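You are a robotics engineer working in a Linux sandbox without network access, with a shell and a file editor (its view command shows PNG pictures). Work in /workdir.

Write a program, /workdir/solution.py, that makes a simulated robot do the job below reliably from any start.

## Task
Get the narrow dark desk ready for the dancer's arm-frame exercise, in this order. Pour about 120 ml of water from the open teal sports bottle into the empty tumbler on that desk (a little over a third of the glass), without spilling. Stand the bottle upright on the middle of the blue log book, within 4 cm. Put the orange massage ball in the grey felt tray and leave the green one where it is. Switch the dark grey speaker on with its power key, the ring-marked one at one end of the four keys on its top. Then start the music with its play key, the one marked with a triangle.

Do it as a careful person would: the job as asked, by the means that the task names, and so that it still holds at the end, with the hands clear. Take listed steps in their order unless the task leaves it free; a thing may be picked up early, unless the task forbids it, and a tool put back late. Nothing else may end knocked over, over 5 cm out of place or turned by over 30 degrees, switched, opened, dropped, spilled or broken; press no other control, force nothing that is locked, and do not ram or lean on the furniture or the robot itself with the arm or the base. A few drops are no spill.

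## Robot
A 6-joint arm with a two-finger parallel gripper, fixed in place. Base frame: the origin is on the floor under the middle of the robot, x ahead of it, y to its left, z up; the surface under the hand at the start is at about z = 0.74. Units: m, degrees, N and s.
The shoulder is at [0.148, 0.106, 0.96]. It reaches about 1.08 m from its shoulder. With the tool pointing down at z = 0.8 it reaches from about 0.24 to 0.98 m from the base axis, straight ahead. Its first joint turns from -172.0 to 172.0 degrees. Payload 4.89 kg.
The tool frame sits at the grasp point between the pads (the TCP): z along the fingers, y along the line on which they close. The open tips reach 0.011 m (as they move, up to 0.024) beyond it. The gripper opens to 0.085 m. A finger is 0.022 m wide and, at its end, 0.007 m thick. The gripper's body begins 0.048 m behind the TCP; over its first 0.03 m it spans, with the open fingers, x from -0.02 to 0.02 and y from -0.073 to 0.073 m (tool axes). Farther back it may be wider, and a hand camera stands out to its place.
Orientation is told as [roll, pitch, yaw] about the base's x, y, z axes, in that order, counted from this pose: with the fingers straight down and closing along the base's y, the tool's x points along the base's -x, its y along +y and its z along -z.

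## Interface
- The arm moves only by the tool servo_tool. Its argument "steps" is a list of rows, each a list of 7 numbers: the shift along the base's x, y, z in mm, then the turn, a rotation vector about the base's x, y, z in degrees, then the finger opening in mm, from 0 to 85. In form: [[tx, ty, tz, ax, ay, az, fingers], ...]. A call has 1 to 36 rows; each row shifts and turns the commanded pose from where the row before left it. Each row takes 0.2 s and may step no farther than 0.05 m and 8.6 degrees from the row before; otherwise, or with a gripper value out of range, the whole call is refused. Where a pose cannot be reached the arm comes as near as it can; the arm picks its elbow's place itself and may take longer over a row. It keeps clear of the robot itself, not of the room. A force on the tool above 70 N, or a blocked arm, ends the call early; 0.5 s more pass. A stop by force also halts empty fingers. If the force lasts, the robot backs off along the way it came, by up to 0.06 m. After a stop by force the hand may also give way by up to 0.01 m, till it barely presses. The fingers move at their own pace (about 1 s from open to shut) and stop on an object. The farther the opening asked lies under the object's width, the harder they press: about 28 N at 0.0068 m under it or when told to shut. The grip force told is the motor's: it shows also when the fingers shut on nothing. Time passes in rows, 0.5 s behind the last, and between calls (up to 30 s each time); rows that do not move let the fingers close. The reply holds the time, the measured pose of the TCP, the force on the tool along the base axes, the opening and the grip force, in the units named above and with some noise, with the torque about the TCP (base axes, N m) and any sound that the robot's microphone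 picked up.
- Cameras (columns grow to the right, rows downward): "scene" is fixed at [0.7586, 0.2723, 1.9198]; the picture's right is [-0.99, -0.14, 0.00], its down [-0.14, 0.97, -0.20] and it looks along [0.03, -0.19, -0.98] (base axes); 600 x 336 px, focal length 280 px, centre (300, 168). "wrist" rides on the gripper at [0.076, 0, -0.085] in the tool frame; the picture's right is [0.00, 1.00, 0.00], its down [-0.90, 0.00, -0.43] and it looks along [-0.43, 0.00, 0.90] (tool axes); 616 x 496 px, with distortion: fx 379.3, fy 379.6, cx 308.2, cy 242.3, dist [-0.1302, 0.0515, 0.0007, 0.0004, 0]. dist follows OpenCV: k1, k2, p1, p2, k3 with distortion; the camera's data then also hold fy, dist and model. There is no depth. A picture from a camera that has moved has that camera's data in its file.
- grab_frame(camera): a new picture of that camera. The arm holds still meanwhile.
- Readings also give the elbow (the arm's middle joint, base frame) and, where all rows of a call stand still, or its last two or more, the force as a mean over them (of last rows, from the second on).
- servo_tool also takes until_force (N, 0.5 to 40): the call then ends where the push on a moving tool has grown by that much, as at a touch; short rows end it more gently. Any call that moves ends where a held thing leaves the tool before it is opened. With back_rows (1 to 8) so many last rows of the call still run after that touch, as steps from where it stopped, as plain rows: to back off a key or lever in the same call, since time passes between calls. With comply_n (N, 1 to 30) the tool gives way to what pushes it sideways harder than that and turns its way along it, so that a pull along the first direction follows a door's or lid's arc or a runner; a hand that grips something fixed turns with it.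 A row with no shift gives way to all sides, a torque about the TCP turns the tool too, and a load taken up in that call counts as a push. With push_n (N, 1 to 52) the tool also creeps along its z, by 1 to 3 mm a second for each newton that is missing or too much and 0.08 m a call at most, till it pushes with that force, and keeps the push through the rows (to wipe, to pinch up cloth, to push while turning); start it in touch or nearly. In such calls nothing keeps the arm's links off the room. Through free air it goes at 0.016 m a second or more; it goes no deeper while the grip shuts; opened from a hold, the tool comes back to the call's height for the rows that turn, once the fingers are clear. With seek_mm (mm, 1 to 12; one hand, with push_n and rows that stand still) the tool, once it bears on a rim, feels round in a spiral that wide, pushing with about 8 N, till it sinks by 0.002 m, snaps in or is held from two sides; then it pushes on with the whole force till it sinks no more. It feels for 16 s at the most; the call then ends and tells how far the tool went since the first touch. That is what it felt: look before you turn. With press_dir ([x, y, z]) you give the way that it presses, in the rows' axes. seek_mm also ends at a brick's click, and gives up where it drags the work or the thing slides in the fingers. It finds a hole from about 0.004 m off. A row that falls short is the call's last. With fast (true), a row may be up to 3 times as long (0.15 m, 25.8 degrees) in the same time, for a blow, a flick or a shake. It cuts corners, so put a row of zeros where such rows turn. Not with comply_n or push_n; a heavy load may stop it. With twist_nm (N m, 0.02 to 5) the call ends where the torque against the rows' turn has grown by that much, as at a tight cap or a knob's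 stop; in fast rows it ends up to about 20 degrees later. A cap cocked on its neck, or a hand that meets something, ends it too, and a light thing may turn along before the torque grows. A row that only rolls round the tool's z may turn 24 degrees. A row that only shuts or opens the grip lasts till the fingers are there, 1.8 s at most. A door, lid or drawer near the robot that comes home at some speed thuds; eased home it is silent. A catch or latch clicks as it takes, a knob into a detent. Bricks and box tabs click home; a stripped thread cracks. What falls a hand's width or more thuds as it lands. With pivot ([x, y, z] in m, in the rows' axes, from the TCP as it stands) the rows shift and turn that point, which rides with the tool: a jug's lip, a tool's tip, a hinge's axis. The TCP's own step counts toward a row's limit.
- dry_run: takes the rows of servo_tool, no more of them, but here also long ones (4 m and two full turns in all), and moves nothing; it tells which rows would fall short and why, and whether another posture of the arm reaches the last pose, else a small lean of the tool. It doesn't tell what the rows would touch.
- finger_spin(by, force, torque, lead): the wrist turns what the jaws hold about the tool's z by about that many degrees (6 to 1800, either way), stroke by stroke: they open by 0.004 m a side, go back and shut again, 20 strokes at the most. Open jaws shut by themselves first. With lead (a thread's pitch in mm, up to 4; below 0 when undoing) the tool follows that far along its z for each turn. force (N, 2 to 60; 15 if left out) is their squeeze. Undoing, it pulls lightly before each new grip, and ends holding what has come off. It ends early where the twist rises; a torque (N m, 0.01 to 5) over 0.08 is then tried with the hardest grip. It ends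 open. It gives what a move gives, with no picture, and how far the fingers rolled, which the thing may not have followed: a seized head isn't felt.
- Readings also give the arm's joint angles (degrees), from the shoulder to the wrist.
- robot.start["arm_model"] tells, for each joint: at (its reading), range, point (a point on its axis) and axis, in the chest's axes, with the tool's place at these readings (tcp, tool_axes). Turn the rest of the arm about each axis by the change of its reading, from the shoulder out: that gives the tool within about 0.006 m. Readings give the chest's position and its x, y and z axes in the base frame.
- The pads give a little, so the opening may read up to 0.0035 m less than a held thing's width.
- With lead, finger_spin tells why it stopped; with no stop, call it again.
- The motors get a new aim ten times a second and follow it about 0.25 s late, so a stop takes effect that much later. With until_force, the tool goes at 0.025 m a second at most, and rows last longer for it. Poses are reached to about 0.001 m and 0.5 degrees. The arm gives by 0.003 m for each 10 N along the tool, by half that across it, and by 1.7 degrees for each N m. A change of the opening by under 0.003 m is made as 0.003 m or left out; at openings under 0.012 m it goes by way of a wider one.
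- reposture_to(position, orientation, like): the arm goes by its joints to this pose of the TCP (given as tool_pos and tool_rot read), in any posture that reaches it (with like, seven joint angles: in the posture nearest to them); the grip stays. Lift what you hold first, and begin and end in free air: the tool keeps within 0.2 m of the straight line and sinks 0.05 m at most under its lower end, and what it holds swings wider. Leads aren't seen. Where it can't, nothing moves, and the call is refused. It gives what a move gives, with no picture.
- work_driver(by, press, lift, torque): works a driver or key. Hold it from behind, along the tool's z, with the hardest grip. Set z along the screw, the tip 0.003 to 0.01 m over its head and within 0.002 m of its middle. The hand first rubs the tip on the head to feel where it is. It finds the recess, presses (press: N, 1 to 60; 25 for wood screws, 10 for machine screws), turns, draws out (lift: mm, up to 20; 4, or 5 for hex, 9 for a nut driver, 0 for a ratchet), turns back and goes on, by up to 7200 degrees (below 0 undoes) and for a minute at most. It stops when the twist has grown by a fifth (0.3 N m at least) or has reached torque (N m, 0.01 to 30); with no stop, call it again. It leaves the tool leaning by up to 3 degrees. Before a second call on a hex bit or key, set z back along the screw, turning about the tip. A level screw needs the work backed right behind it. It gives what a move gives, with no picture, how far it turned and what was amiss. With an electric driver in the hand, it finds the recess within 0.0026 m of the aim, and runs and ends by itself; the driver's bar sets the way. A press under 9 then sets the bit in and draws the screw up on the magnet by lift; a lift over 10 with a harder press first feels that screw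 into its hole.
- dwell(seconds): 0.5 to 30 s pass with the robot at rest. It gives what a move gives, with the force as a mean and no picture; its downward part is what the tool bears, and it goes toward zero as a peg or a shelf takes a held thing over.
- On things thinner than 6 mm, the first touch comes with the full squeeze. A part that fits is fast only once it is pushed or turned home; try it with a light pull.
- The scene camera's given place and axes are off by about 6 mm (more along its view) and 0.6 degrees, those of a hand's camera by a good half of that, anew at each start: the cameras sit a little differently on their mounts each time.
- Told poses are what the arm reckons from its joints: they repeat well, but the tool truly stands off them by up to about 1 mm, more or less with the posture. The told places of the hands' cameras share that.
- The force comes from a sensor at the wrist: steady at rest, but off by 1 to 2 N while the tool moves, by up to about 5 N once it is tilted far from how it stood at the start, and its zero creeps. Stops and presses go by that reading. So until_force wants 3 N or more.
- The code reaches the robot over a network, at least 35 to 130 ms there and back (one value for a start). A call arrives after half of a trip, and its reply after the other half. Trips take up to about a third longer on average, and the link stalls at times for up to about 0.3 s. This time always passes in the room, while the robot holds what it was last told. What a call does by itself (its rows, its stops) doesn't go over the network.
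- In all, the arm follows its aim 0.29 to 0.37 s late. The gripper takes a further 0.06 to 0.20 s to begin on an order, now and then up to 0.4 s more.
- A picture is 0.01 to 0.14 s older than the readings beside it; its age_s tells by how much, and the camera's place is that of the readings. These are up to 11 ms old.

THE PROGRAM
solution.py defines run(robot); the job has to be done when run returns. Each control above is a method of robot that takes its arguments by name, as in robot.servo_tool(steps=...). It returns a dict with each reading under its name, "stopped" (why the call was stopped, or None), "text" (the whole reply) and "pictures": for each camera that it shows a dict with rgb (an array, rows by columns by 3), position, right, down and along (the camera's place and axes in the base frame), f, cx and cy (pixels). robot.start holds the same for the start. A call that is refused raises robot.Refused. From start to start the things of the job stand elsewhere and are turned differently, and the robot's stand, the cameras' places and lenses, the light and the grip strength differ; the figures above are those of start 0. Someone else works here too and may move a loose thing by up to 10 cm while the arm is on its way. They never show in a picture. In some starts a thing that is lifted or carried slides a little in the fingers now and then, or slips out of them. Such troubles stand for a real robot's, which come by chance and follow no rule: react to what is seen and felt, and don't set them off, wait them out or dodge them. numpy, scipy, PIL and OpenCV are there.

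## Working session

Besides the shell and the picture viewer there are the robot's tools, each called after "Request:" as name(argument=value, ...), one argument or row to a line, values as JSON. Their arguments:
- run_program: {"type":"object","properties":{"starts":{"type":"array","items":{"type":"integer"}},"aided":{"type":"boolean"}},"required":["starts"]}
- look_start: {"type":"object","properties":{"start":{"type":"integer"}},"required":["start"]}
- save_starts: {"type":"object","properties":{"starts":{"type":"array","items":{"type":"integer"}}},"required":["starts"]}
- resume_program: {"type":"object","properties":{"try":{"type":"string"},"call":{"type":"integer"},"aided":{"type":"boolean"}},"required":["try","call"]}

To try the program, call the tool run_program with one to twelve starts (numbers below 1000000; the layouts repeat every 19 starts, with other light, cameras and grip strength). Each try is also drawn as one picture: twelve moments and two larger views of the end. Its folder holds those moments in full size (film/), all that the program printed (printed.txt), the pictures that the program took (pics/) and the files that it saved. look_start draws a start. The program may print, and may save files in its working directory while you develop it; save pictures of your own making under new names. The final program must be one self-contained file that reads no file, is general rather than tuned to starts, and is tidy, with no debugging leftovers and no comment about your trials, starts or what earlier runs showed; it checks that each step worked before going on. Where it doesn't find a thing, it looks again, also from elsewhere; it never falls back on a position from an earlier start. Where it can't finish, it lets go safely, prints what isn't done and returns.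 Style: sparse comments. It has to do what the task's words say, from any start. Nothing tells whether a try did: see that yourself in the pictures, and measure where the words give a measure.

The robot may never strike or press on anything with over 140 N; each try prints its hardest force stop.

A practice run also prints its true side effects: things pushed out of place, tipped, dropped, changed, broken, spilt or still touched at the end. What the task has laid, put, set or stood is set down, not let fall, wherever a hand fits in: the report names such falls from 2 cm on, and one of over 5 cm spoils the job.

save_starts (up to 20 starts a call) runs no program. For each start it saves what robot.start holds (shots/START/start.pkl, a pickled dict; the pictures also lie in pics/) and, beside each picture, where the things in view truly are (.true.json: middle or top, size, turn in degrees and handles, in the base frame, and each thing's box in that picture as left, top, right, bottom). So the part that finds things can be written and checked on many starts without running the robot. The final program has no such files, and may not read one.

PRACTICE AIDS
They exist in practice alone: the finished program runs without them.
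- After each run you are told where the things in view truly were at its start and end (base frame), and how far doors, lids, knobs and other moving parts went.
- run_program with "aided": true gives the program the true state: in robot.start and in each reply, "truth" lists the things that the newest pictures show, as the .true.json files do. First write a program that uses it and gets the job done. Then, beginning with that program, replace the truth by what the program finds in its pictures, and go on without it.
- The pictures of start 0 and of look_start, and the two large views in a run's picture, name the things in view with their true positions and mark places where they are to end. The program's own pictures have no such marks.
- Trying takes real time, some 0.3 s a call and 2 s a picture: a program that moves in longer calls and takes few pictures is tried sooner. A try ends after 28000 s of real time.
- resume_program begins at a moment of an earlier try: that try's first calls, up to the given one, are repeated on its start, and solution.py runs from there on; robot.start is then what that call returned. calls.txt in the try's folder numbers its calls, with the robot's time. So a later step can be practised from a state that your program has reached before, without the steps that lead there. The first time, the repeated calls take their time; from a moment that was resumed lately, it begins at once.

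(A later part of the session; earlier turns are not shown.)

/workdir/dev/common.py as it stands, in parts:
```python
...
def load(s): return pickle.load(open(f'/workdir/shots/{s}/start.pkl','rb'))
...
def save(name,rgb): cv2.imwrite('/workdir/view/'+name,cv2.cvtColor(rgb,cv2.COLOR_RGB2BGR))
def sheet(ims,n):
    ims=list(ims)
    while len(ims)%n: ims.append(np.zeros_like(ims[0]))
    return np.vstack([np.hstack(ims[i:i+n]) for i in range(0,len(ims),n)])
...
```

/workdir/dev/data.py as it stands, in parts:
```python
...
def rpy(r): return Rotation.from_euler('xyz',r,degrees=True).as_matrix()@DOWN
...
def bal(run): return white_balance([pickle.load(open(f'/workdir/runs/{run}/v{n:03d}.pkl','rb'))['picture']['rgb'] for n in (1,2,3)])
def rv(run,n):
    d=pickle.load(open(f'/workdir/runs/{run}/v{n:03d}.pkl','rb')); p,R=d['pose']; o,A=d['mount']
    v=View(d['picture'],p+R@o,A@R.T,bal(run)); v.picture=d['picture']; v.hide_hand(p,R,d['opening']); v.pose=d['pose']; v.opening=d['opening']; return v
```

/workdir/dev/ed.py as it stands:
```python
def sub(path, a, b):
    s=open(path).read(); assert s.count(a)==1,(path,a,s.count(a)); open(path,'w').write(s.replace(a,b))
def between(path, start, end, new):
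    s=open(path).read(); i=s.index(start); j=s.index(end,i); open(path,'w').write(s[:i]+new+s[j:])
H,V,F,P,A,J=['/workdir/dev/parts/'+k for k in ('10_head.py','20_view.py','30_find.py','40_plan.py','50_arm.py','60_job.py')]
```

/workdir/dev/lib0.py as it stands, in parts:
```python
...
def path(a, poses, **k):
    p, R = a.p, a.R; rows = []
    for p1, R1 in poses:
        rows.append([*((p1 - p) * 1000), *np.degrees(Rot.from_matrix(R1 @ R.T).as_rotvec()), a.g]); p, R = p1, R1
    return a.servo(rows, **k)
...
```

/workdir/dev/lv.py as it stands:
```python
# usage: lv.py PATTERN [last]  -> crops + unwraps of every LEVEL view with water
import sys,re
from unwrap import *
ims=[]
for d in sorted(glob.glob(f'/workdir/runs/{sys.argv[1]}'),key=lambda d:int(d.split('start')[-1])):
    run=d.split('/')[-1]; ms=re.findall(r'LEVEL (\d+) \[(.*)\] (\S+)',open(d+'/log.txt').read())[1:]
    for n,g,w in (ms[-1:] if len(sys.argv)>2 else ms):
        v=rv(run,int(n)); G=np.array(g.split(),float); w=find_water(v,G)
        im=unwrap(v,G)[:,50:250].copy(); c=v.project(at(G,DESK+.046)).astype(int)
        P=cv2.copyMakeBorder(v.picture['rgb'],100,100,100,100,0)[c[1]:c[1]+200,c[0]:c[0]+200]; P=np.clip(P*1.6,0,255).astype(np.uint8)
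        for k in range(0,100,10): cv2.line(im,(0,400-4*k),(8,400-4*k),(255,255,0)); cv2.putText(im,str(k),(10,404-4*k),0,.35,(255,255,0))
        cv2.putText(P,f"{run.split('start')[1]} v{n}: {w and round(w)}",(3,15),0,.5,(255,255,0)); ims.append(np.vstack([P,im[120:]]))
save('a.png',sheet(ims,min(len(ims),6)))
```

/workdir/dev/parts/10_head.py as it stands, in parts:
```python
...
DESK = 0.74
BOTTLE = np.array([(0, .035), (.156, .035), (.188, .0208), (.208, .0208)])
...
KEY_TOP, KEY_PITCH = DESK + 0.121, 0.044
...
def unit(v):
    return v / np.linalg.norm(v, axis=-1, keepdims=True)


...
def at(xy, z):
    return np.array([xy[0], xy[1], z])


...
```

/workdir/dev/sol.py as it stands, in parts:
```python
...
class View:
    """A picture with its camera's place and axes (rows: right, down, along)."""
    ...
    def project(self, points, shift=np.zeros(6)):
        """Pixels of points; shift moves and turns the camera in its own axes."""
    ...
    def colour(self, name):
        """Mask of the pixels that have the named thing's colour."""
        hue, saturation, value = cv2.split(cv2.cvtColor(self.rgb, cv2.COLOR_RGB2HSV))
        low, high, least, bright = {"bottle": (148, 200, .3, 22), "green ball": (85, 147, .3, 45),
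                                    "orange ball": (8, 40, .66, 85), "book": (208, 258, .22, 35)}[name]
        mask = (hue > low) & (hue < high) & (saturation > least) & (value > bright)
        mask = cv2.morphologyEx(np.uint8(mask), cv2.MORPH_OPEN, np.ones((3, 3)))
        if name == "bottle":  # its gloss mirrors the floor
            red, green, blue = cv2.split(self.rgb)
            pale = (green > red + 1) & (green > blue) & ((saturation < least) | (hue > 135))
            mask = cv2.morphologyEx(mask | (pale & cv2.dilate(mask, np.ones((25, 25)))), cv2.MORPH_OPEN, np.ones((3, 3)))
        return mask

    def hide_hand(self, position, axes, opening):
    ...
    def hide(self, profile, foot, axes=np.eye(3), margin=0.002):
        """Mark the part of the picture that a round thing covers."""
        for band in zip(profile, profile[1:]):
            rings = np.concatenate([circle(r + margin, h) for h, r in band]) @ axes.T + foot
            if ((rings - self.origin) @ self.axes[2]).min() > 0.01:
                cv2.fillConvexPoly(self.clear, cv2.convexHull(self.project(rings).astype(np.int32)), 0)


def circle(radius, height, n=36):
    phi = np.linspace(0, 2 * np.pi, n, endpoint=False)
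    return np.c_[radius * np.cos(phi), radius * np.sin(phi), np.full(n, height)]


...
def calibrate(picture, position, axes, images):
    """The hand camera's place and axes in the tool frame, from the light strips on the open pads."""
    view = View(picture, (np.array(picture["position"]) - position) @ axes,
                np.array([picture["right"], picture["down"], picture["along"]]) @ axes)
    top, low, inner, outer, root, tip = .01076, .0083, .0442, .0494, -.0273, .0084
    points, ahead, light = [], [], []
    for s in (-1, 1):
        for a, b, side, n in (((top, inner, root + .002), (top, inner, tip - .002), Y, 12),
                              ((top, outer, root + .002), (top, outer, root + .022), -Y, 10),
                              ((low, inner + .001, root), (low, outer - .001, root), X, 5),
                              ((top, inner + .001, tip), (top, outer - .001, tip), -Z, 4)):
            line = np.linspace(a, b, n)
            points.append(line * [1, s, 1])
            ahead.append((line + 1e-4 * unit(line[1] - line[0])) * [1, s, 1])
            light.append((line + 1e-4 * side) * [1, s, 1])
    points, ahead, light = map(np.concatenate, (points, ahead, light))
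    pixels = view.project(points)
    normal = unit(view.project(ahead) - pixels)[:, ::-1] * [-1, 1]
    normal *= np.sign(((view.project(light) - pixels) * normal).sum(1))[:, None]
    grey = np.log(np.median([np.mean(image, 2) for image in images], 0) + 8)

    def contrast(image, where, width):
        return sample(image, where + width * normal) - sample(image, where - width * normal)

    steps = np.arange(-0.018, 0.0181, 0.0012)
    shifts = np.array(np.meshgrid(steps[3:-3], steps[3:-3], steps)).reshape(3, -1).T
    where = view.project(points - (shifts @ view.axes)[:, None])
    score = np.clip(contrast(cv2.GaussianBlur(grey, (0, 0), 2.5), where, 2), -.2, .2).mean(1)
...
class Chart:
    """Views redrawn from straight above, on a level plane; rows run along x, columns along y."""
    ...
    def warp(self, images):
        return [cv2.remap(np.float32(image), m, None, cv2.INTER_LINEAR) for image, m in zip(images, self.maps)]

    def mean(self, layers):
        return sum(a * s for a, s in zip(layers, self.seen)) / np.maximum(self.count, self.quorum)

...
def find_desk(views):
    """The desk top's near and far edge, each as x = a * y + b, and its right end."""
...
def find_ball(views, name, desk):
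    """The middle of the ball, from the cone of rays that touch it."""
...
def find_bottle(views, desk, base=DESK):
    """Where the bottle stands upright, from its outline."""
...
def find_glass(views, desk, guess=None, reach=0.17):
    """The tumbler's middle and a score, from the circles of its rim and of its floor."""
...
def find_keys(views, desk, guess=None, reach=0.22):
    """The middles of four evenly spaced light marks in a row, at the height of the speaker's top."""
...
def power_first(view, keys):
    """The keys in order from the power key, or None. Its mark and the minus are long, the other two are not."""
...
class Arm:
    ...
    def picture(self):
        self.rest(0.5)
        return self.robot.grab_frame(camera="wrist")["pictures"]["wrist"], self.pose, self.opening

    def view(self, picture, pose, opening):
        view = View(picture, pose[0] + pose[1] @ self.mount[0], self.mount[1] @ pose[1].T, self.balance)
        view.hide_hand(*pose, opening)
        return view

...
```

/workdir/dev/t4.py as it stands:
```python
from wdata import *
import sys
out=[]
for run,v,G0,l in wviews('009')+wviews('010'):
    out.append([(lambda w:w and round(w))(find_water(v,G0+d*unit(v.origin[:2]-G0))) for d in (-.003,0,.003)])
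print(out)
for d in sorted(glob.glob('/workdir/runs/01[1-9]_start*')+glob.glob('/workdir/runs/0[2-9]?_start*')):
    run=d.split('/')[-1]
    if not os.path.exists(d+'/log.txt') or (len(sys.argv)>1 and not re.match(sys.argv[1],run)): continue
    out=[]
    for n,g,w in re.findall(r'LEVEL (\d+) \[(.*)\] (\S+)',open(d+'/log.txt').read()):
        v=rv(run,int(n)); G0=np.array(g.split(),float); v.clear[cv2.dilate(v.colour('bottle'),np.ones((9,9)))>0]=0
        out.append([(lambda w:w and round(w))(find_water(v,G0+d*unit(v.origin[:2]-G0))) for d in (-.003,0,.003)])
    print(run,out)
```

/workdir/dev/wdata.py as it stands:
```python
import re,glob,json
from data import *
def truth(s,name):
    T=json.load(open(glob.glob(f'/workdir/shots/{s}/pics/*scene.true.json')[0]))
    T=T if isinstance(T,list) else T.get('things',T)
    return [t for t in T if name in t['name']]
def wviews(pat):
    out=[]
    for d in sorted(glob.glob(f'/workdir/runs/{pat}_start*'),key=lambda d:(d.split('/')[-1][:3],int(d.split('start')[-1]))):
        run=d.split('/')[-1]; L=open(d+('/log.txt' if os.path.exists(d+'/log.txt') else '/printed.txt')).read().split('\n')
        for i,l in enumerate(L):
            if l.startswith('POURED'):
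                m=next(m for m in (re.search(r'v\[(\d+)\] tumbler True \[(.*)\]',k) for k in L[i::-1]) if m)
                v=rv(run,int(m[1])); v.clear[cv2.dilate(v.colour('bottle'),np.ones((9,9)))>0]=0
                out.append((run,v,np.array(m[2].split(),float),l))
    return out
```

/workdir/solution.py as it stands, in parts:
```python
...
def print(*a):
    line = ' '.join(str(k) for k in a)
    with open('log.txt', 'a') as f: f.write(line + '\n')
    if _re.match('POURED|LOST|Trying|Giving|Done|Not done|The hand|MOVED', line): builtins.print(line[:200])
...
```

Request:
run_program(
  starts=[5002,101,202,303,404,505,606,707,808,909],
)

```text
start 5002: the program ran to its end; ended at 335 s after 216 calls; force stops 0; side effects: none; picture: runs/012_start5002/film.png
truly, at the start (base frame, m): sports bottle middle [0.505, 0.303, 0.844], turned 122.0 degrees; tumbler middle [0.541, 0.155, 0.786], turned 175.0 degrees; practice log book middle [0.821, 0.342, 0.746], turned 166.0 degrees; massage ball middle [0.636, -0.087, 0.771], turned -14.0 degrees; felt tray middle [0.69, 0.118, 0.755], turned -107.0 degrees; speaker volume down key middle [0.793, -0.326, 0.859], slid to -0.0 (shut 0.0, open 0.002); speaker volume up key middle [0.766, -0.36, 0.859], slid to -0.0 (shut 0.0, open 0.002); massage ball middle [0.528, -0.33, 0.771], turned 180.0 degrees; portable speaker middle [0.796, -0.301, 0.799], turned -128.0 degrees
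truly, at the end (base frame, m): sports bottle middle [0.821, 0.342, 0.856], turned 128.0 degrees; tumbler middle [0.541, 0.155, 0.786], turned 175.0 degrees; practice log book middle [0.821, 0.342, 0.746], turned 166.0 degrees; massage ball middle [0.689, 0.118, 0.776], turned 16.0 degrees; felt tray middle [0.69, 0.118, 0.755], turned -107.0 degrees; speaker power key middle [0.847, -0.256, 0.859], slid to -0.0 (shut 0.0, open 0.002); speaker play key middle [0.82, -0.291, 0.859], slid to -0.0 (shut 0.0, open 0.002); speaker volume down key middle [0.793, -0.326, 0.859], slid to -0.0 (shut 0.0, open 0.002); speaker volume up key middle [0.766, -0.36, 0.859], slid to -0.0 (shut 0.0, open 0.002); portable speaker middle [0.796, -0.301, 0.799], turned -128.0 degrees; massage ball middle [0.528, -0.33, 0.771], turned 180.0 degrees
truly, parts that move: speaker volume down key slides from 0 (shut) to 2 (open) mm: -0 at the start, -0 to -0 on the way, -0 at the end; speaker volume up key slides from 0 (shut) to 2 (open) mm: -0 at the start, -0 to -0 on the way, -0 at the end; speaker power key slides from 0 (shut) to 2 (open) mm: -0 at the start, -0 to 1.4 on the way, -0 at the end; speaker play key slides from 0 (shut) to 2 (open) mm: -0 at the start, -0 to 1.3 on the way, -0 at the end; desk drawer slides from 0 (shut) to 300 (open) mm: 0 at the start, 0 to 0 on the way, 0 at the end
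POURED model 80 now 75 content 189 doubt 2
POURED model 119 now 125 content 144 doubt 2
Done.

start 101: the program ran to its end; ended at 307 s after 210 calls; force stops 0; side effects: none; picture: runs/012_start101/film.png
truly, at the start (base frame, m): sports bottle middle [0.581, 0.239, 0.844], turned -60.0 degrees; tumbler middle [0.72, 0.262, 0.786], turned 106.0 degrees; practice log book middle [0.823, 0.466, 0.746], turned -141.0 degrees; massage ball middle [0.535, -0.09, 0.771], turned -79.0 degrees; felt tray middle [0.765, 0.075, 0.755], turned -156.0 degrees; sports bottle cap middle [0.6, 0.43, 0.748], turned 180.0 degrees
truly, at the end (base frame, m): sports bottle middle [0.824, 0.466, 0.856], turned -45.0 degrees; tumbler middle [0.72, 0.262, 0.786], turned 106.0 degrees; practice log book middle [0.823, 0.466, 0.746], turned -141.0 degrees; massage ball middle [0.764, 0.075, 0.776], turned -39.0 degrees; felt tray middle [0.765, 0.075, 0.755], turned -156.0 degrees; speaker power key middle [0.847, -0.207, 0.859], slid to -0.0 (shut 0.0, open 0.002); speaker play key middle [0.82, -0.241, 0.859], slid to -0.0 (shut 0.0, open 0.002); speaker volume down key middle [0.793, -0.276, 0.859], slid to -0.0 (shut 0.0, open 0.002); speaker volume up key middle [0.766, -0.311, 0.859], slid to -0.0 (shut 0.0, open 0.002); portable speaker middle [0.796, -0.251, 0.799], turned -128.0 degrees; massage ball middle [0.57, -0.2, 0.771], turned 180.0 degrees
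truly, parts that move: speaker power key slides from 0 (shut) to 2 (open) mm: -0 at the start, -0 to 1.2 on the way, -0 at the end; speaker play key slides from 0 (shut) to 2 (open) mm: -0 at the start, -0 to 1.3 on the way, -0 at the end; desk drawer slides from 0 (shut) to 300 (open) mm: 0 at the start, 0 to 0 on the way, 0 at the end; speaker volume down key slides from 0 (shut) to 2 (open) mm: -0 at the start, -0 to -0 on the way, -0 at the end; speaker volume up key slides from 0 (shut) to 2 (open) mm: -0 at the start, -0 to -0 on the way, -0 at the end
POURED model 81 now 73 content 194 doubt 2
POURED model 119 now 120 content 147 doubt 2
Done.

start 202: the program ran to its end; ended at 427 s after 270 calls; force stops 0; side effects: none; picture: runs/012_start202/film.png
truly, at the start (base frame, m): sports bottle middle [0.541, 0.469, 0.844], turned -81.0 degrees; tumbler middle [0.625, 0.046, 0.786], turned -3.0 degrees; practice log book middle [0.68, 0.404, 0.746], turned 97.0 degrees; massage ball middle [0.555, -0.179, 0.771], turned 53.0 degrees; felt tray middle [0.788, 0.058, 0.755], turned 75.0 degrees; speaker power key middle [0.797, -0.256, 0.859], slid to -0.0 (shut 0.0, open 0.002); speaker play key middle [0.77, -0.291, 0.859], slid to -0.0 (shut 0.0, open 0.002)
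truly, at the end (base frame, m): sports bottle middle [0.67, 0.405, 0.856], turned -98.0 degrees; tumbler middle [0.625, 0.046, 0.786], turned -3.0 degrees; practice log book middle [0.68, 0.404, 0.746], turned 97.0 degrees; massage ball middle [0.792, 0.058, 0.776], turned 113.0 degrees; felt tray middle [0.788, 0.058, 0.755], turned 75.0 degrees; speaker power key middle [0.797, -0.256, 0.859], slid to -0.0 (shut 0.0, open 0.002); speaker play key middle [0.77, -0.291, 0.859], slid to -0.0 (shut 0.0, open 0.002); speaker volume down key middle [0.743, -0.326, 0.859], slid to -0.0 (shut 0.0, open 0.002); speaker volume up key middle [0.716, -0.36, 0.859], slid to -0.0 (shut 0.0, open 0.002); portable speaker middle [0.746, -0.301, 0.799], turned -128.0 degrees; massage ball middle [0.52, -0.291, 0.771], turned 180.0 degrees
truly, parts that move: speaker power key slides from 0 (shut) to 2 (open) mm: -0 at the start, -0 to 1.3 on the way, -0 at the end; speaker play key slides from 0 (shut) to 2 (open) mm: -0 at the start, -0 to 1.4 on the way, -0 at the end; speaker volume up key slides from 0 (shut) to 2 (open) mm: -0 at the start, -0 to -0 on the way, -0 at the end; speaker volume down key slides from 0 (shut) to 2 (open) mm: -0 at the start, -0 to -0 on the way, -0 at the end; desk drawer slides from 0 (shut) to 300 (open) mm: 0 at the start, 0 to 0 on the way, 0 at the end
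MOVED bottle [0.5544 0.47  ] [0.5341 0.4637] 30.2
MOVED tumbler [0.638 0.046] [0.617 0.044] 70.4
POURED model 82 now 89 content 184 doubt 2
POURED model 123 now 124 content 149 doubt 2
MOVED book [0.696 0.406] [0.666 0.406] 312.7
Done.

start 303: the program ran to its end; ended at 331 s after 228 calls; force stops 0; side effects: none; picture: runs/012_start303/film.png
truly, at the start (base frame, m): sports bottle middle [0.748, 0.217, 0.844], turned 86.0 degrees; tumbler middle [0.585, 0.203, 0.786], turned -74.0 degrees; practice log book middle [0.804, 0.394, 0.746], turned 91.0 degrees; massage ball middle [0.677, -0.298, 0.771], turned 91.0 degrees; felt tray middle [0.672, -0.017, 0.755], turned 151.0 degrees; speaker power key middle [0.897, -0.207, 0.859], slid to -0.0 (shut 0.0, open 0.002); speaker play key middle [0.87, -0.241, 0.859], slid to -0.0 (shut 0.0, open 0.002); massage ball middle [0.62, -0.199, 0.771], turned 180.0 degrees; speaker volume down key middle [0.843, -0.276, 0.859], slid to -0.0 (shut 0.0, open 0.002)
truly, at the end (base frame, m): sports bottle middle [0.802, 0.391, 0.856], turned 145.0 degrees; tumbler middle [0.585, 0.203, 0.786], turned -74.0 degrees; practice log book middle [0.804, 0.394, 0.746], turned 91.0 degrees; massage ball middle [0.67, -0.016, 0.776], turned 121.0 degrees; felt tray middle [0.672, -0.017, 0.755], turned 151.0 degrees; speaker power key middle [0.897, -0.207, 0.859], slid to -0.0 (shut 0.0, open 0.002); speaker play key middle [0.87, -0.241, 0.859], slid to -0.0 (shut 0.0, open 0.002); speaker volume down key middle [0.843, -0.276, 0.859], slid to -0.0 (shut 0.0, open 0.002); speaker volume up key middle [0.816, -0.311, 0.859], slid to -0.0 (shut 0.0, open 0.002); portable speaker middle [0.846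, -0.251, 0.799], turned -128.0 degrees; massage ball middle [0.62, -0.199, 0.771], turned 180.0 degrees
truly, parts that move: speaker power key slides from 0 (shut) to 2 (open) mm: -0 at the start, -0 to 1.3 on the way, -0 at the end; speaker play key slides from 0 (shut) to 2 (open) mm: -0 at the start, -0 to 1.4 on the way, -0 at the end; speaker volume down key slides from 0 (shut) to 2 (open) mm: -0 at the start, -0 to -0 on the way, -0 at the end; desk drawer slides from 0 (shut) to 300 (open) mm: 0 at the start, 0 to 0 on the way, 0 at the end; speaker volume up key slides from 0 (shut) to 2 (open) mm: -0 at the start, -0 to -0 on the way, -0 at the end
POURED model 85 now 88 content 183 doubt 2
POURED model 129 now 122 content 143 doubt 2
Done.

start 404: the program ran to its end; ended at 325 s after 216 calls; force stops 0; side effects: none; picture: runs/012_start404/film.png
truly, at the start (base frame, m): sports bottle middle [0.505, 0.303, 0.844], turned 122.0 degrees; tumbler middle [0.541, 0.155, 0.786], turned 175.0 degrees; practice log book middle [0.821, 0.342, 0.746], turned 166.0 degrees; massage ball middle [0.636, -0.087, 0.771], turned -14.0 degrees; felt tray middle [0.69, 0.118, 0.755], turned -107.0 degrees; massage ball middle [0.528, -0.33, 0.771], turned 180.0 degrees; speaker volume down key middle [0.793, -0.326, 0.859], slid to -0.0 (shut 0.0, open 0.002); speaker volume up key middle [0.766, -0.36, 0.859], slid to -0.0 (shut 0.0, open 0.002)
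truly, at the end (base frame, m): sports bottle middle [0.819, 0.343, 0.856], turned 121.0 degrees; tumbler middle [0.541, 0.155, 0.786], turned 175.0 degrees; practice log book middle [0.821, 0.342, 0.746], turned 166.0 degrees; massage ball middle [0.688, 0.121, 0.776], turned 16.0 degrees; felt tray middle [0.69, 0.118, 0.755], turned -107.0 degrees; speaker power key middle [0.847, -0.256, 0.859], slid to -0.0 (shut 0.0, open 0.002); speaker play key middle [0.82, -0.291, 0.859], slid to -0.0 (shut 0.0, open 0.002); speaker volume down key middle [0.793, -0.326, 0.859], slid to -0.0 (shut 0.0, open 0.002); speaker volume up key middle [0.766, -0.36, 0.859], slid to -0.0 (shut 0.0, open 0.002); portable speaker middle [0.796, -0.301, 0.799], turned -128.0 degrees; massage ball middle [0.528, -0.33, 0.771], turned 180.0 degrees
truly, parts that move: speaker volume down key slides from 0 (shut) to 2 (open) mm: -0 at the start, -0 to -0 on the way, -0 at the end; speaker volume up key slides from 0 (shut) to 2 (open) mm: -0 at the start, -0 to -0 on the way, -0 at the end; speaker power key slides from 0 (shut) to 2 (open) mm: -0 at the start, -0 to 1.2 on the way, -0 at the end; speaker play key slides from 0 (shut) to 2 (open) mm: -0 at the start, -0 to 1.3 on the way, -0 at the end; desk drawer slides from 0 (shut) to 300 (open) mm: 0 at the start, 0 to 0 on the way, 0 at the end
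POURED model 84 now 94 content 177 doubt 2
POURED model 121 now 120 content 150 doubt 2
Done.

start 505: the program ran to its end; ended at 433 s after 272 calls; force stops 0; side effects: none; picture: runs/012_start505/film.png
truly, at the start (base frame, m): sports bottle middle [0.57, 0.311, 0.844], turned 99.0 degrees; tumbler middle [0.571, 0.126, 0.786], turned -111.0 degrees; practice log book middle [0.833, 0.324, 0.746], turned 94.0 degrees; massage ball middle [0.631, -0.004, 0.771], turned 89.0 degrees; felt tray middle [0.774, 0.033, 0.755], turned 90.0 degrees; speaker power key middle [0.847, -0.206, 0.859], slid to -0.0 (shut 0.0, open 0.002); speaker play key middle [0.82, -0.241, 0.859], slid to -0.0 (shut 0.0, open 0.002); massage ball middle [0.57, -0.201, 0.771], turned 180.0 degrees; speaker volume up key middle [0.766, -0.31, 0.859], slid to -0.0 (shut 0.0, open 0.002); speaker volume down key middle [0.793, -0.276, 0.859], slid to -0.0 (shut 0.0, open 0.002)
truly, at the end (base frame, m): sports bottle middle [0.83, 0.324, 0.856], turned 90.0 degrees; tumbler middle [0.571, 0.126, 0.786], turned -110.0 degrees; practice log book middle [0.833, 0.324, 0.746], turned 94.0 degrees; massage ball middle [0.771, 0.033, 0.776], turned 89.0 degrees; felt tray middle [0.774, 0.033, 0.755], turned 90.0 degrees; speaker power key middle [0.847, -0.206, 0.859], slid to -0.0 (shut 0.0, open 0.002); speaker play key middle [0.82, -0.241, 0.859], slid to -0.0 (shut 0.0, open 0.002); speaker volume down key middle [0.793, -0.276, 0.859], slid to -0.0 (shut 0.0, open 0.002); speaker volume up key middle [0.766, -0.31, 0.859], slid to -0.0 (shut 0.0, open 0.002); portable speaker middle [0.796, -0.251, 0.799], turned -128.0 degrees; massage ball middle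 [0.57, -0.201, 0.771], turned 180.0 degrees
truly, parts that move: speaker power key slides from 0 (shut) to 2 (open) mm: -0 at the start, -0 to 1.3 on the way, -0 at the end; speaker play key slides from 0 (shut) to 2 (open) mm: -0 at the start, -0 to 1.3 on the way, -0 at the end; speaker volume up key slides from 0 (shut) to 2 (open) mm: -0 at the start, -0 to -0 on the way, -0 at the end; speaker volume down key slides from 0 (shut) to 2 (open) mm: -0 at the start, -0 to -0 on the way, -0 at the end; desk drawer slides from 0 (shut) to 300 (open) mm: 0 at the start, 0 to 0 on the way, 0 at the end
POURED model 84 now 99 content 171 doubt 2
Trying again: the bottle has slid down in the fingers
POURED model 99 now 99 content 171 doubt 2
POURED model 121 now 121 content 149 doubt 2
Done.

start 606: the program ran to its end; ended at 326 s after 222 calls; force stops 0; side effects: none; picture: runs/012_start606/film.png
truly, at the start (base frame, m): sports bottle middle [0.539, 0.048, 0.844], turned -1.0 degrees; tumbler middle [0.652, 0.088, 0.786], turned 94.0 degrees; practice log book middle [0.831, 0.125, 0.746], turned 171.0 degrees; massage ball middle [0.625, -0.163, 0.771], turned -12.0 degrees; felt tray middle [0.783, -0.111, 0.755], turned 90.0 degrees; speaker power key middle [0.847, -0.306, 0.859], slid to -0.0 (shut 0.0, open 0.002); speaker play key middle [0.82, -0.341, 0.859], slid to -0.0 (shut 0.0, open 0.002); massage ball middle [0.61, -0.38, 0.771], turned 180.0 degrees; speaker volume up key middle [0.766, -0.41, 0.859], slid to -0.0 (shut 0.0, open 0.002)
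truly, at the end (base frame, m): sports bottle middle [0.829, 0.128, 0.856], turned 1.0 degrees; tumbler middle [0.652, 0.088, 0.786], turned 94.0 degrees; practice log book middle [0.831, 0.125, 0.746], turned 171.0 degrees; massage ball middle [0.781, -0.11, 0.776], turned -2.0 degrees; felt tray middle [0.783, -0.111, 0.755], turned 90.0 degrees; speaker power key middle [0.847, -0.306, 0.859], slid to -0.0 (shut 0.0, open 0.002); speaker play key middle [0.82, -0.341, 0.859], slid to -0.0 (shut 0.0, open 0.002); speaker volume down key middle [0.793, -0.376, 0.859], slid to -0.0 (shut 0.0, open 0.002); speaker volume up key middle [0.766, -0.41, 0.859], slid to -0.0 (shut 0.0, open 0.002); portable speaker middle [0.796, -0.351, 0.799], turned -128.0 degrees; massage ball middle [0.61, -0.38, 0.771], turned 180.0 degrees
truly, parts that move: speaker power key slides from 0 (shut) to 2 (open) mm: -0 at the start, -0 to 1.4 on the way, -0 at the end; speaker play key slides from 0 (shut) to 2 (open) mm: -0 at the start, -0 to 1.3 on the way, -0 at the end; speaker volume up key slides from 0 (shut) to 2 (open) mm: -0 at the start, -0 to -0 on the way, -0 at the end; desk drawer slides from 0 (shut) to 300 (open) mm: 0 at the start, 0 to 0 on the way, 0 at the end; speaker volume down key slides from 0 (shut) to 2 (open) mm: -0 at the start, -0 to -0 on the way, -0 at the end
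POURED model 83 now 76 content 190 doubt 2
POURED model 117 now 123 content 149 doubt 2
Done.

start 707: the program ran to its end; ended at 402 s after 270 calls; force stops 0; side effects: none; picture: runs/012_start707/film.png
truly, at the start (base frame, m): sports bottle middle [0.546, 0.167, 0.844], turned 86.0 degrees; tumbler middle [0.557, -0.044, 0.786], turned 160.0 degrees; practice log book middle [0.856, 0.273, 0.746], turned -87.0 degrees; massage ball middle [0.55, -0.288, 0.771], turned -10.0 degrees; felt tray middle [0.826, -0.034, 0.755], turned -118.0 degrees; speaker volume down key middle [0.793, -0.376, 0.859], slid to -0.0 (shut 0.0, open 0.002); massage ball middle [0.491, -0.38, 0.771], turned 180.0 degrees
truly, at the end (base frame, m): sports bottle middle [0.855, 0.274, 0.856], turned 126.0 degrees; tumbler middle [0.557, -0.044, 0.786], turned 160.0 degrees; practice log book middle [0.856, 0.273, 0.746], turned -87.0 degrees; massage ball middle [0.825, -0.033, 0.776], turned -30.0 degrees; felt tray middle [0.826, -0.034, 0.755], turned -118.0 degrees; speaker power key middle [0.847, -0.306, 0.859], slid to -0.0 (shut 0.0, open 0.002); speaker play key middle [0.82, -0.341, 0.859], slid to -0.0 (shut 0.0, open 0.002); speaker volume down key middle [0.793, -0.376, 0.859], slid to -0.0 (shut 0.0, open 0.002); speaker volume up key middle [0.766, -0.41, 0.859], slid to -0.0 (shut 0.0, open 0.002); portable speaker middle [0.796, -0.351, 0.799], turned -128.0 degrees
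truly, parts that move: speaker volume down key slides from 0 (shut) to 2 (open) mm: -0 at the start, -0 to -0 on the way, -0 at the end; speaker power key slides from 0 (shut) to 2 (open) mm: -0 at the start, -0 to 1.4 on the way, -0 at the end; speaker play key slides from 0 (shut) to 2 (open) mm: -0 at the start, -0 to 1.4 on the way, -0 at the end; desk drawer slides from 0 (shut) to 300 (open) mm: 0 at the start, 0 to 0 on the way, 0 at the end; speaker volume up key slides from 0 (shut) to 2 (open) mm: -0 at the start, -0 to -0 on the way, -0 at the end
POURED model 80 now 62 content 203 doubt 2
POURED model 119 now 116 content 146 doubt 2
Trying again: the orange ball is not where it was
Trying again: the orange ball is not where it was
Done.

start 808: the program ran to its end; ended at 334 s after 228 calls; force stops 0; side effects: none; picture: runs/012_start808/film.png
truly, at the start (base frame, m): sports bottle middle [0.503, 0.157, 0.844], turned 83.0 degrees; tumbler middle [0.656, 0.105, 0.786], turned -95.0 degrees; practice log book middle [0.765, 0.495, 0.746], turned 124.0 degrees; massage ball middle [0.56, -0.12, 0.771], turned -2.0 degrees; felt tray middle [0.836, 0.045, 0.755], turned 74.0 degrees; speaker power key middle [0.847, -0.256, 0.859], slid to -0.0 (shut 0.0, open 0.002); speaker play key middle [0.82, -0.291, 0.859], slid to -0.0 (shut 0.0, open 0.002)
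truly, at the end (base frame, m): sports bottle middle [0.763, 0.494, 0.856], turned 143.0 degrees; tumbler middle [0.656, 0.105, 0.786], turned -95.0 degrees; practice log book middle [0.765, 0.495, 0.746], turned 124.0 degrees; massage ball middle [0.834, 0.046, 0.776], turned 38.0 degrees; felt tray middle [0.836, 0.045, 0.755], turned 74.0 degrees; speaker power key middle [0.847, -0.256, 0.859], slid to -0.0 (shut 0.0, open 0.002); speaker play key middle [0.82, -0.291, 0.859], slid to -0.0 (shut 0.0, open 0.002); speaker volume down key middle [0.793, -0.326, 0.859], slid to -0.0 (shut 0.0, open 0.002); speaker volume up key middle [0.766, -0.36, 0.859], slid to -0.0 (shut 0.0, open 0.002); portable speaker middle [0.796, -0.301, 0.799], turned -128.0 degrees; massage ball middle [0.57, -0.237, 0.771], turned 180.0 degrees
truly, parts that move: speaker power key slides from 0 (shut) to 2 (open) mm: -0 at the start, -0 to 1.2 on the way, -0 at the end; speaker play key slides from 0 (shut) to 2 (open) mm: -0 at the start, -0 to 1.4 on the way, -0 at the end; desk drawer slides from 0 (shut) to 300 (open) mm: 0 at the start, 0 to 0 on the way, 0 at the end; speaker volume down key slides from 0 (shut) to 2 (open) mm: -0 at the start, -0 to -0 on the way, -0 at the end; speaker volume up key slides from 0 (shut) to 2 (open) mm: -0 at the start, -0 to -0 on the way, -0 at the end
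POURED model 81 now 84 content 188 doubt 2
POURED model 121 now 120 content 151 doubt 2
Done.

start 909: the program ran to its end; ended at 324 s after 211 calls; force stops 0; side effects: none; picture: runs/012_start909/film.png
truly, at the start (base frame, m): sports bottle middle [0.682, 0.512, 0.844], turned -98.0 degrees; tumbler middle [0.592, 0.094, 0.786], turned -18.0 degrees; practice log book middle [0.852, 0.341, 0.746], turned 104.0 degrees; massage ball middle [0.608, -0.143, 0.771], turned -128.0 degrees; felt tray middle [0.824, 0.093, 0.755], turned -68.0 degrees; sports bottle cap middle [0.65, 0.38, 0.748], turned 180.0 degrees
truly, at the end (base frame, m): sports bottle middle [0.85, 0.343, 0.856], turned -112.0 degrees; tumbler middle [0.592, 0.094, 0.786], turned -18.0 degrees; practice log book middle [0.852, 0.341, 0.746], turned 104.0 degrees; massage ball middle [0.822, 0.09, 0.776], turned -57.0 degrees; felt tray middle [0.824, 0.093, 0.755], turned -68.0 degrees; speaker power key middle [0.897, -0.257, 0.859], slid to -0.0 (shut 0.0, open 0.002); speaker play key middle [0.87, -0.291, 0.859], slid to -0.0 (shut 0.0, open 0.002); speaker volume down key middle [0.843, -0.326, 0.859], slid to -0.0 (shut 0.0, open 0.002); speaker volume up key middle [0.816, -0.361, 0.859], slid to -0.0 (shut 0.0, open 0.002); portable speaker middle [0.846, -0.301, 0.799], turned -128.0 degrees; massage ball middle [0.62, -0.237, 0.771], turned 180.0 degrees
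truly, parts that move: speaker play key slides from 0 (shut) to 2 (open) mm: -0 at the start, -0 to 1.2 on the way, -0 at the end; speaker power key slides from 0 (shut) to 2 (open) mm: -0 at the start, -0 to 1.3 on the way, -0 at the end; desk drawer slides from 0 (shut) to 300 (open) mm: 0 at the start, 0 to 0 on the way, 0 at the end; speaker volume down key slides from 0 (shut) to 2 (open) mm: -0 at the start, -0 to -0 on the way, -0 at the end; speaker volume up key slides from 0 (shut) to 2 (open) mm: -0 at the start, -0 to -0 on the way, -0 at the end
POURED model 84 now 98 content 171 doubt 2
POURED model 121 now 120 content 148 doubt 2
Done.
```

```bash
cd /workdir/dev
cp ../solution.py sol_012.py; grep -E "orange ball|Trying" ../runs/012_start707/log.txt | cut -c1-120; python3 - <<'E'
from data import *
np.set_printoptions(precision=1,suppress=True)
for d in sorted(glob.glob('/workdir/runs/01[12]_start*'))+['/workdir/runs/010_start15']:
    o,A=pickle.load(open(d+'/v001.pkl','rb'))['mount']
    N=np.array([[0,1,0],[-.9026,0,-.4305],[-.4305,0,.9026]])
    print(d.split('/')[-1],(o-[.076,0,-.085])*1e3,Rotation.from_matrix(A@N.T).as_rotvec(degrees=True),end=' | ')
E
```

```text
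t=11.4 v[1, 2, 3] orange ball True [ 0.551  -0.2888]
t=267.4 v[34] orange ball True [ 0.5507 -0.288 ]
t=270.7 v[35] orange ball True [ 0.5503 -0.2878]
t=273.6 v[36] orange ball False 
Trying again: the orange ball is not where it was
t=289.5 v[37, 38, 39] orange ball True [ 0.5513 -0.2888]
t=300.8 v[40] orange ball True [ 0.551  -0.2882]
t=304.1 v[41] orange ball True [ 0.5504 -0.2878]
t=307.0 v[42] orange ball False 
Trying again: the orange ball is not where it was
t=323.2 v[43, 44, 45] orange ball True [ 0.5517 -0.2888]
t=334.6 v[46] orange ball True [ 0.5507 -0.2879]
t=337.9 v[47] orange ball True [ 0.5503 -0.2875]
t=340.7 v[48] orange ball True [ 0.5497 -0.2878]
t=362.4 v[50] orange ball True [ 0.8265 -0.0325]
011_start1045 [ 5.1 -3.7  0.4] [ 0.3 -0.1  0.2] | 011_start120 [-0.1  1.1 -2.8] [ 0.3 -0.3  0.2] | 011_start233 [ 4.2  1.2 -3. ] [-0.2 -0.3 -0.2] | 011_start32 [-0.1  0.1 -0.3] [ 0.2 -0.1  0. ] | 011_start37 [1.  0.1 3.2] [-0.  -0.1 -0.1] | 011_start5002 [ 1.1 -0.3  0.2] [ 0.2 -0.3 -0.2] | 012_start101 [-4.1 -0.2  4.2] [ 0.1  0.3 -0. ] | 012_start202 [ 5.8 -1.6 -1.1] [ 1.4 -0.  -0. ] | 012_start303 [-2.2  0.6  1.2] [ 0.2  0.1 -0.1] | 012_start404 [-0.6 -1.3 -6. ] [ 0.2 -0.1  0.3] | 012_start5002 [ 1.1 -0.3  0.2] [ 0.2 -0.3 -0.2] | 012_start505 [ 0.8  1.1 -3.9] [-0.   0.2  0.4] | 012_start606 [-1.4 -1.5  5. ] [ 0.6 -0.2 -0.1] | 012_start707 [ 3.5  0.5 -7.9] [ 0.5 -0.4 -0.2] | 012_start808 [ 5.2  2.2 -0.4] [-0.3 -0.2 -0. ] | 012_start909 [ 1.5  0.5 -4.5] [ 0.1 -0.3  0. ] | 010_start15 [2.  1.3 1.2] [ 1.1  0.3 -0.2] | 
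```

```bash
cd /workdir/dev; python3 - <<'E'
from data import *
ims=[]
for run,n in (('012_start707',36),('012_start707',48)):
    v=rv(run,n); im=v.picture['rgb'].copy(); 
    c,_=cv2.findContours(v.colour('orange ball'),cv2.RETR_LIST,cv2.CHAIN_APPROX_NONE); cv2.drawContours(im,c,-1,(0,255,255),1)
    c,_=cv2.findContours(v.clear,cv2.RETR_LIST,cv2.CHAIN_APPROX_NONE); cv2.drawContours(im,c,-1,(255,0,255),1); ims.append(im[130:,:])
for run in ('012_start202','010_start15'):
    d=pickle.load(open(f'/workdir/runs/{run}/v002.pkl','rb')); v=View(d['picture'],*d['mount'])
    top, low, inner, outer, root, tip = .01076, .0083, .0442, .0494, -.0273, .0084
    im=np.clip(d['picture']['rgb']*2.,0,255).astype(np.uint8); k=2; im=cv2.resize(im,None,fx=k,fy=k,interpolation=cv2.INTER_CUBIC)
    for s in (-1,1):
        for a,b in (((top,inner,root),(top,inner,tip)),((top,outer,root),(top,outer,tip)),((top,inner,tip),(top,outer,tip)),((low,inner,root),(low,outer,root))):
            for q in (v.project(np.linspace(a,b,6)*[1,s,1])+.5)*k-.5: cv2.circle(im,tuple(q.round().astype(int).tolist()),1,(255,255,0),-1)
    ims.append(np.hstack([im[580:946,100:408],im[580:946,824:1132]]))
save('a.png',sheet(ims,2))
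E
```

```text
(no output)
```

View /workdir/view/a.png

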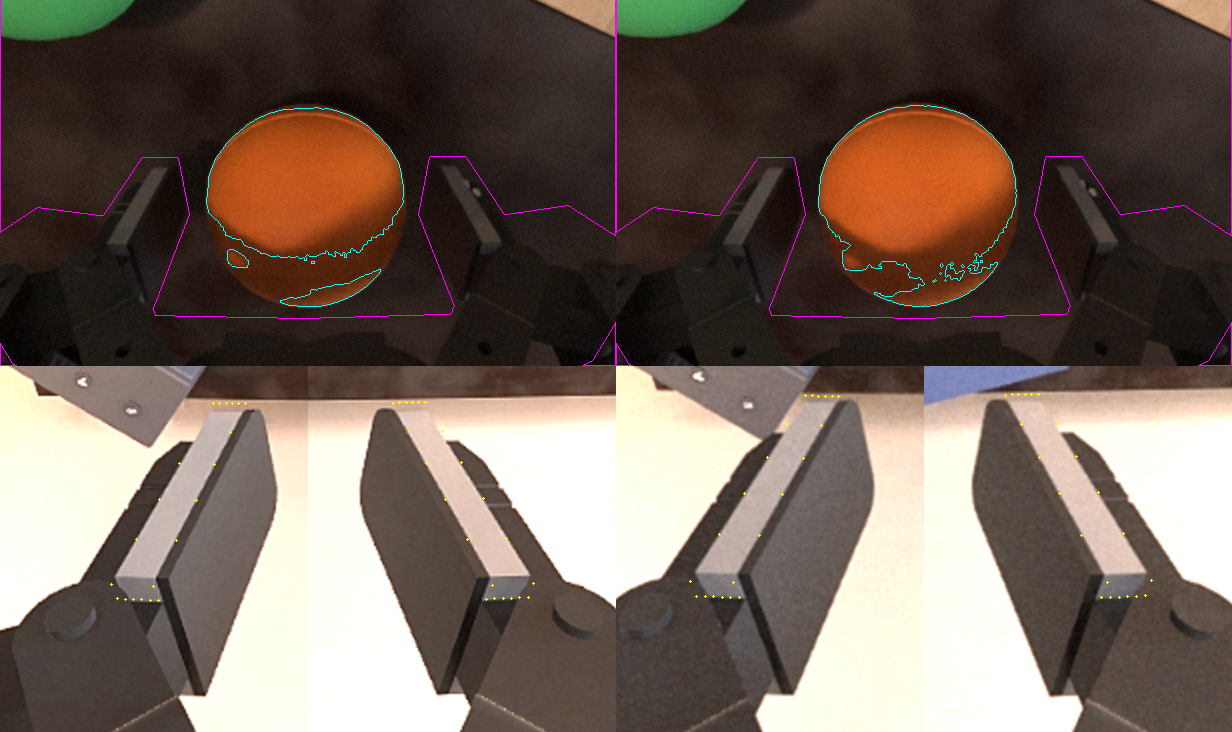

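```bash
cd /workdir/dev; ls ../runs/012_start202/pics | head -4; cat > cal.py <<'E'
from wdata import *
import sys
from PIL import Image
from multiprocessing import Pool
np.set_printoptions(precision=1,suppress=True)
def one(d):
    run=d.split('/')[-1]; s=int(run.split('start')[1]); S=load(s)
    D=[pickle.load(open(f'{d}/v{n:03d}.pkl','rb')) for n in (1,2,3)]
    pic=S['pictures']['wrist']; ims=[k['picture']['rgb'] for k in D]
    (o,A),good=calibrate(pic,np.array(S['tool_pos']),rpy(S['tool_rot']),[pic['rgb']]+ims)
    e=[]
    for m in (D[0]['mount'],(o,A)):
        V=[]
        for k in D:
            p,R=k['pose']; v=View(k['picture'],p+R@m[0],m[1]@R.T,bal(run)); v.hide_hand(p,R,.085); V.append(v)
        desk=find_desk(V); b=find_ball(V,'orange ball',desk); T=[np.array(t['centre'][:2]) for t in truth(s%19,'massage ball')]
        e.append(min((b-t for t in T),key=np.linalg.norm)*1e3)
    return s,good,*e
if __name__=='__main__':
    D=[d for d in sorted(glob.glob('/workdir/runs/0*_start*')) if re.match(sys.argv[1],d.split('/')[-1]) and os.path.exists('/workdir/shots/'+d.split('start')[1])]
    R=Pool(2).map(one,D); print([r[0] for r in R if not r[1]])
    for k in (2,3): E=np.array([r[k] for r in R]); print(E.mean(0),E.std(0),[(r[0],r[k]) for r in R if np.abs(r[k]).max()>2.5])
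E
python3 - <<'E'
from ed import *
sub(V,'grey = np.log(np.median([np.mean(image, 2) for image in images], 0) + 8)','grey = np.log(np.min([np.mean(image, 2) for image in images], 0) + 8)')
sub(V,'(8, 40, .66, 85)','(8, 40, .66, 45)')
E
python3 - <<'E'
from data import *
desk=find_desk([rv('012_start707',k) for k in (1,2,3)])
print([find_ball([rv('012_start707',n)],'orange ball',desk) for n in (36,42,48)])
E
```

```text
000_scene.json
000_scene.png
000_wrist.json
000_wrist.png
[array([ 0.54968651, -0.28772696]), array([ 0.54974486, -0.28790723]), array([ 0.54973915, -0.28780637])]
```

Request:
save_starts(
  starts=[32,37,120,233,1045,5002,101,202,303,404,505,606,707,808,909],
)

```text
shots/32: start.pkl, pics/000_scene.true.json, pics/000_wrist.true.json
shots/37: start.pkl, pics/000_scene.true.json, pics/000_wrist.true.json
shots/120: start.pkl, pics/000_scene.true.json, pics/000_wrist.true.json
shots/233: start.pkl, pics/000_scene.true.json, pics/000_wrist.true.json
shots/1045: start.pkl, pics/000_scene.true.json, pics/000_wrist.true.json
shots/5002: start.pkl, pics/000_scene.true.json, pics/000_wrist.true.json
shots/101: start.pkl, pics/000_scene.true.json, pics/000_wrist.true.json
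shots/202: start.pkl, pics/000_scene.true.json, pics/000_wrist.true.json
shots/303: start.pkl, pics/000_scene.true.json, pics/000_wrist.true.json
shots/404: start.pkl, pics/000_scene.true.json, pics/000_wrist.true.json
shots/505: start.pkl, pics/000_scene.true.json, pics/000_wrist.true.json
shots/606: start.pkl, pics/000_scene.true.json, pics/000_wrist.true.json
shots/707: start.pkl, pics/000_scene.true.json, pics/000_wrist.true.json
shots/808: start.pkl, pics/000_scene.true.json, pics/000_wrist.true.json
shots/909: start.pkl, pics/000_scene.true.json, pics/000_wrist.true.json
```

```bash
cd /workdir/dev; python3 cal.py '009|01'
```

```text
[]
[ 1.  -0.2] [3.  0.8] [(15, array([ 9.6, -1.9])), (202, array([14.3, -0.4]))]
[ 1.4 -0.2] [2.3 0.9] [(7, array([2.6, 0.1])), (13, array([3.1, 0.6])), (15, array([12.2, -1.2])), (120, array([3. , 1.2])), (202, array([ 5.3, -2.1])), (707, array([3. , 0.4]))]
```

```bash
cd /workdir/dev; python3 - <<'E'
from ed import *
sub(V,'np.min([np.mean(image, 2)','np.median([np.mean(image, 2)')
sub(V,''',
                              ((top, inner + .001, tip), (top, outer - .001, tip), -Z, 4)):''','''):''')
E
python3 cal.py '009|01'
```

```text
[]
[ 1.  -0.2] [3.  0.8] [(15, array([ 9.6, -1.9])), (202, array([14.3, -0.4]))]
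[-0.3 -0.2] [1.3 0.8] [(707, array([-3.,  0.]))]
```

```bash
cd /workdir/dev; cat > lamp.py <<'E'
from wdata import *
import sys
def stat(view, keys, index):
    key, row = keys[index], unit(keys[3] - keys[0])
    chart = Chart([view], key - 0.045, key + 0.045, KEY_TOP - 0.002, 0.0005)
    offset = chart.points[..., :2] - key
    along, across = np.abs(offset @ row), np.abs(offset @ [-row[1], row[0]])
    light = chart.warp([view.rgb.max(2)])[0]
    beside = (along < 0.008) & (across > 0.017) & (across < 0.036) & (chart.count > 0)
    spot = light - cv2.medianBlur(np.uint8(np.minimum(light,255)), 31)
    return np.sort(light[beside])[-12],np.sort(spot[beside])[-12]
on=[[],[]];off=[[],[]];nl=[]
for d in sorted(glob.glob('/workdir/runs/0*_start*')):
    run=d.split('/')[-1]
    if not re.match(sys.argv[1],run): continue
    L=open(d+('/log.txt' if os.path.exists(d+'/log.txt') else '/printed.txt')).read()
    ms=re.findall(r'v\[(\d+)\] speaker True \[(.*)\]\n\s+lamp_lit (\w+)',L); nl.append(len(re.findall(r'v\[(\d+)\] speaker',L)))
    for k,(n,p,r) in enumerate(ms):
        v=rv(run,int(n)); keys=power_first(v,np.array(p.split(),float).reshape(4,2))
        if keys is None: print(run,n,'no order'); continue
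        for i in (0,1): (on if k>2*i else off)[i].append(stat(v,keys,i))
print(nl)
for i in (0,1): print('on min',np.min(on[i],0),'off max',np.max(off[i],0))
E
python3 lamp.py '009|01'
```

```text
[4, 4, 4, 4, 4, 4, 4, 4, 4, 0, 4, 4, 4, 4, 4, 4, 4, 4, 4, 4, 4, 4, 0, 4, 4, 4, 4, 4, 4, 4, 4, 4, 4]
on min [215.23666 166.66446] off max [137.66597   13.222733]
on min [235.6077  178.21402] off max [106.20931   26.984436]
```

```bash
cd /workdir/dev; grep -h FOOT ../runs/012_start*/log.txt | awk '{print $NF}' | tr '\n' ' '; echo; grep -h "find_glass" ../runs/012_start*/log.txt | sed 's/.*(\([-0-9.]*\),.*/\1/' | sort -n | awk '{a[NR]=$1} END{print NR,a[1],a[2],a[5],a[int(NR/10)],a[int(NR/2)]}'; grep -B1 -h "tumbler True" ../runs/012_start*/log.txt | grep find_glass | sed 's/.*(\([-0-9.]*\),.*/\1/' | sort -n | head -8 | tr '\n' ' '; echo;  grep -B1 -h "tumbler False" ../runs/012_start*/log.txt | grep find_glass | sed 's/.*(\([-0-9.]*\),.*/\1/' | sort -n | tr '\n' ' '; echo; grep -c "" ../runs/012_start202/log.txt; grep -E "book|tumbler" ../runs/012_start202/log.txt | cut -c1-90; grep -B1 -h "book True" ../runs/012_start*/log.txt | grep find_box | sed 's/.*(\([-0-9.]*\),.*/\1/' | sort -n | head -8 | tr '\n' ' ';  grep -B1 -h "tray True" ../runs/012_start*/log.txt | grep find_box | sed 's/.*(\([-0-9.]*\),.*/\1/' | sort -n | head -8 | tr '\n' ' '
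```

```text
0.7526] 0.7517] 0.7531] 0.7527] 0.7525] 0.7529] 0.7525] 0.7523] 0.7513] ] 
231 0.0 0.0 0.26 0.36 0.46
0.63 0.66 0.69 0.69 0.7 0.72 0.72 0.73 
0.0 0.0 0.0 0.0 0.26 0.27 0.31 0.34 0.35 0.37 0.37 0.38 0.39 0.41 0.43 0.46 0.55 0.58 
166
t=12.3 v[1, 2, 3] book True [ 0.696  0.406 96.   ]
t=12.3 v[1, 2, 3] tumbler True [0.638 0.046]
t=30.2 v[4] tumbler False 
t=42.6 v[5] tumbler False 
t=70.4 v[8] tumbler True [0.617 0.044]
MOVED tumbler [0.638 0.046] [0.617 0.044] 70.4
t=132.8 v[17] tumbler True [0.618 0.045]
t=230.9 v[30] tumbler True [0.617 0.046]
t=300.2 v[38] tumbler True [0.617 0.046]
t=312.7 v[39, 40] book True [ 0.666  0.406 96.   ]
MOVED book [0.696 0.406] [0.666 0.406] 312.7
t=322.9 v[41, 42] book True [ 0.666  0.404 96.   ]
t=344.0 v[44] book True [ 0.67  0.4  96.  ]
1.27 1.43 1.44 1.46 1.5 1.53 1.54 1.56 1.57 1.58 1.6 1.62 1.63 1.65 1.7 1.71 
```

```bash
cd /workdir/dev; cat > gl.py <<'E'
from wdata import *
import sys, sol
from multiprocessing import Pool
def two(views,desk,guess):
    keep={}
    old=Chart.peak
    def peak(self,score): keep['s']=score; keep['p']=self.points[...,:2]; return old(self,score)
    Chart.peak=peak; b,xy=find_glass(views,desk,guess); Chart.peak=old
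    return round(b,2),round(float(keep['s'][np.linalg.norm(keep['p']-xy,axis=2)>.05].max()),2),round(float(keep['s'][np.linalg.norm(keep['p']-xy,axis=2)>.015].max()),2)
def one(d):
    run=d.split('/')[-1]; L=open(d+('/log.txt' if os.path.exists(d+'/log.txt') else '/printed.txt')).read()
    V=[rv(run,k) for k in (1,2,3)]; desk=find_desk(V); keys=find_keys(V,desk); b=find_bottle(V,desk)
    for v in V:
        for key in keys: v.hide([(0, 0.048), (KEY_TOP - DESK, 0.048)], at(key, DESK))
        v.hide(BOTTLE,at(b,DESK))
    out=[two(V,desk,None)]
    for n,g,w in re.findall(r'LEVEL (\d+) \[(.*)\] (\S+)',L):
        v=rv(run,int(n)); v.clear[cv2.dilate(v.colour('bottle'),np.ones((15,15)))>0]=0; out.append(two([v],desk,np.array(g.split(),float)))
    return out
if __name__=='__main__':
    D=[d for d in sorted(glob.glob('/workdir/runs/0*_start*')) if re.match(sys.argv[1],d.split('/')[-1])]
    R=Pool(2).map(one,D)
    for name,S in (('survey',[r[0] for r in R]),('empty',[r[1] for r in R if len(r)>1]),('water',sum([r[2:] for r in R],[]))):
        S=np.array(S); print(name,len(S),'true',np.sort(S[:,0])[:6],'false far',np.sort(S[:,1])[-5:],'false near',np.sort(S[:,2])[-3:],'ratio',np.sort(S[:,0]/S[:,1])[:4].round(2))
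E
python3 gl.py '009|01'
```

```text
survey 33 true [0.69 0.71 0.72 0.72 0.72 0.73] false far [0.43 0.44 0.45 0.46 0.47] false near [0.45 0.46 0.47] ratio [1.6  1.65 1.66 1.71]
empty 15 true [0.88 0.91 0.92 0.93 0.93 0.95] false far [0.36 0.38 0.39 0.43 0.49] false near [0.39 0.43 0.49] ratio [1.86 2.28 2.38 2.44]
water 34 true [0.73 0.75 0.75 0.8  0.81 0.82] false far [0.46 0.48 0.49 0.49 0.57] false near [0.49 0.49 0.57] ratio [1.51 1.63 1.76 1.88]
```

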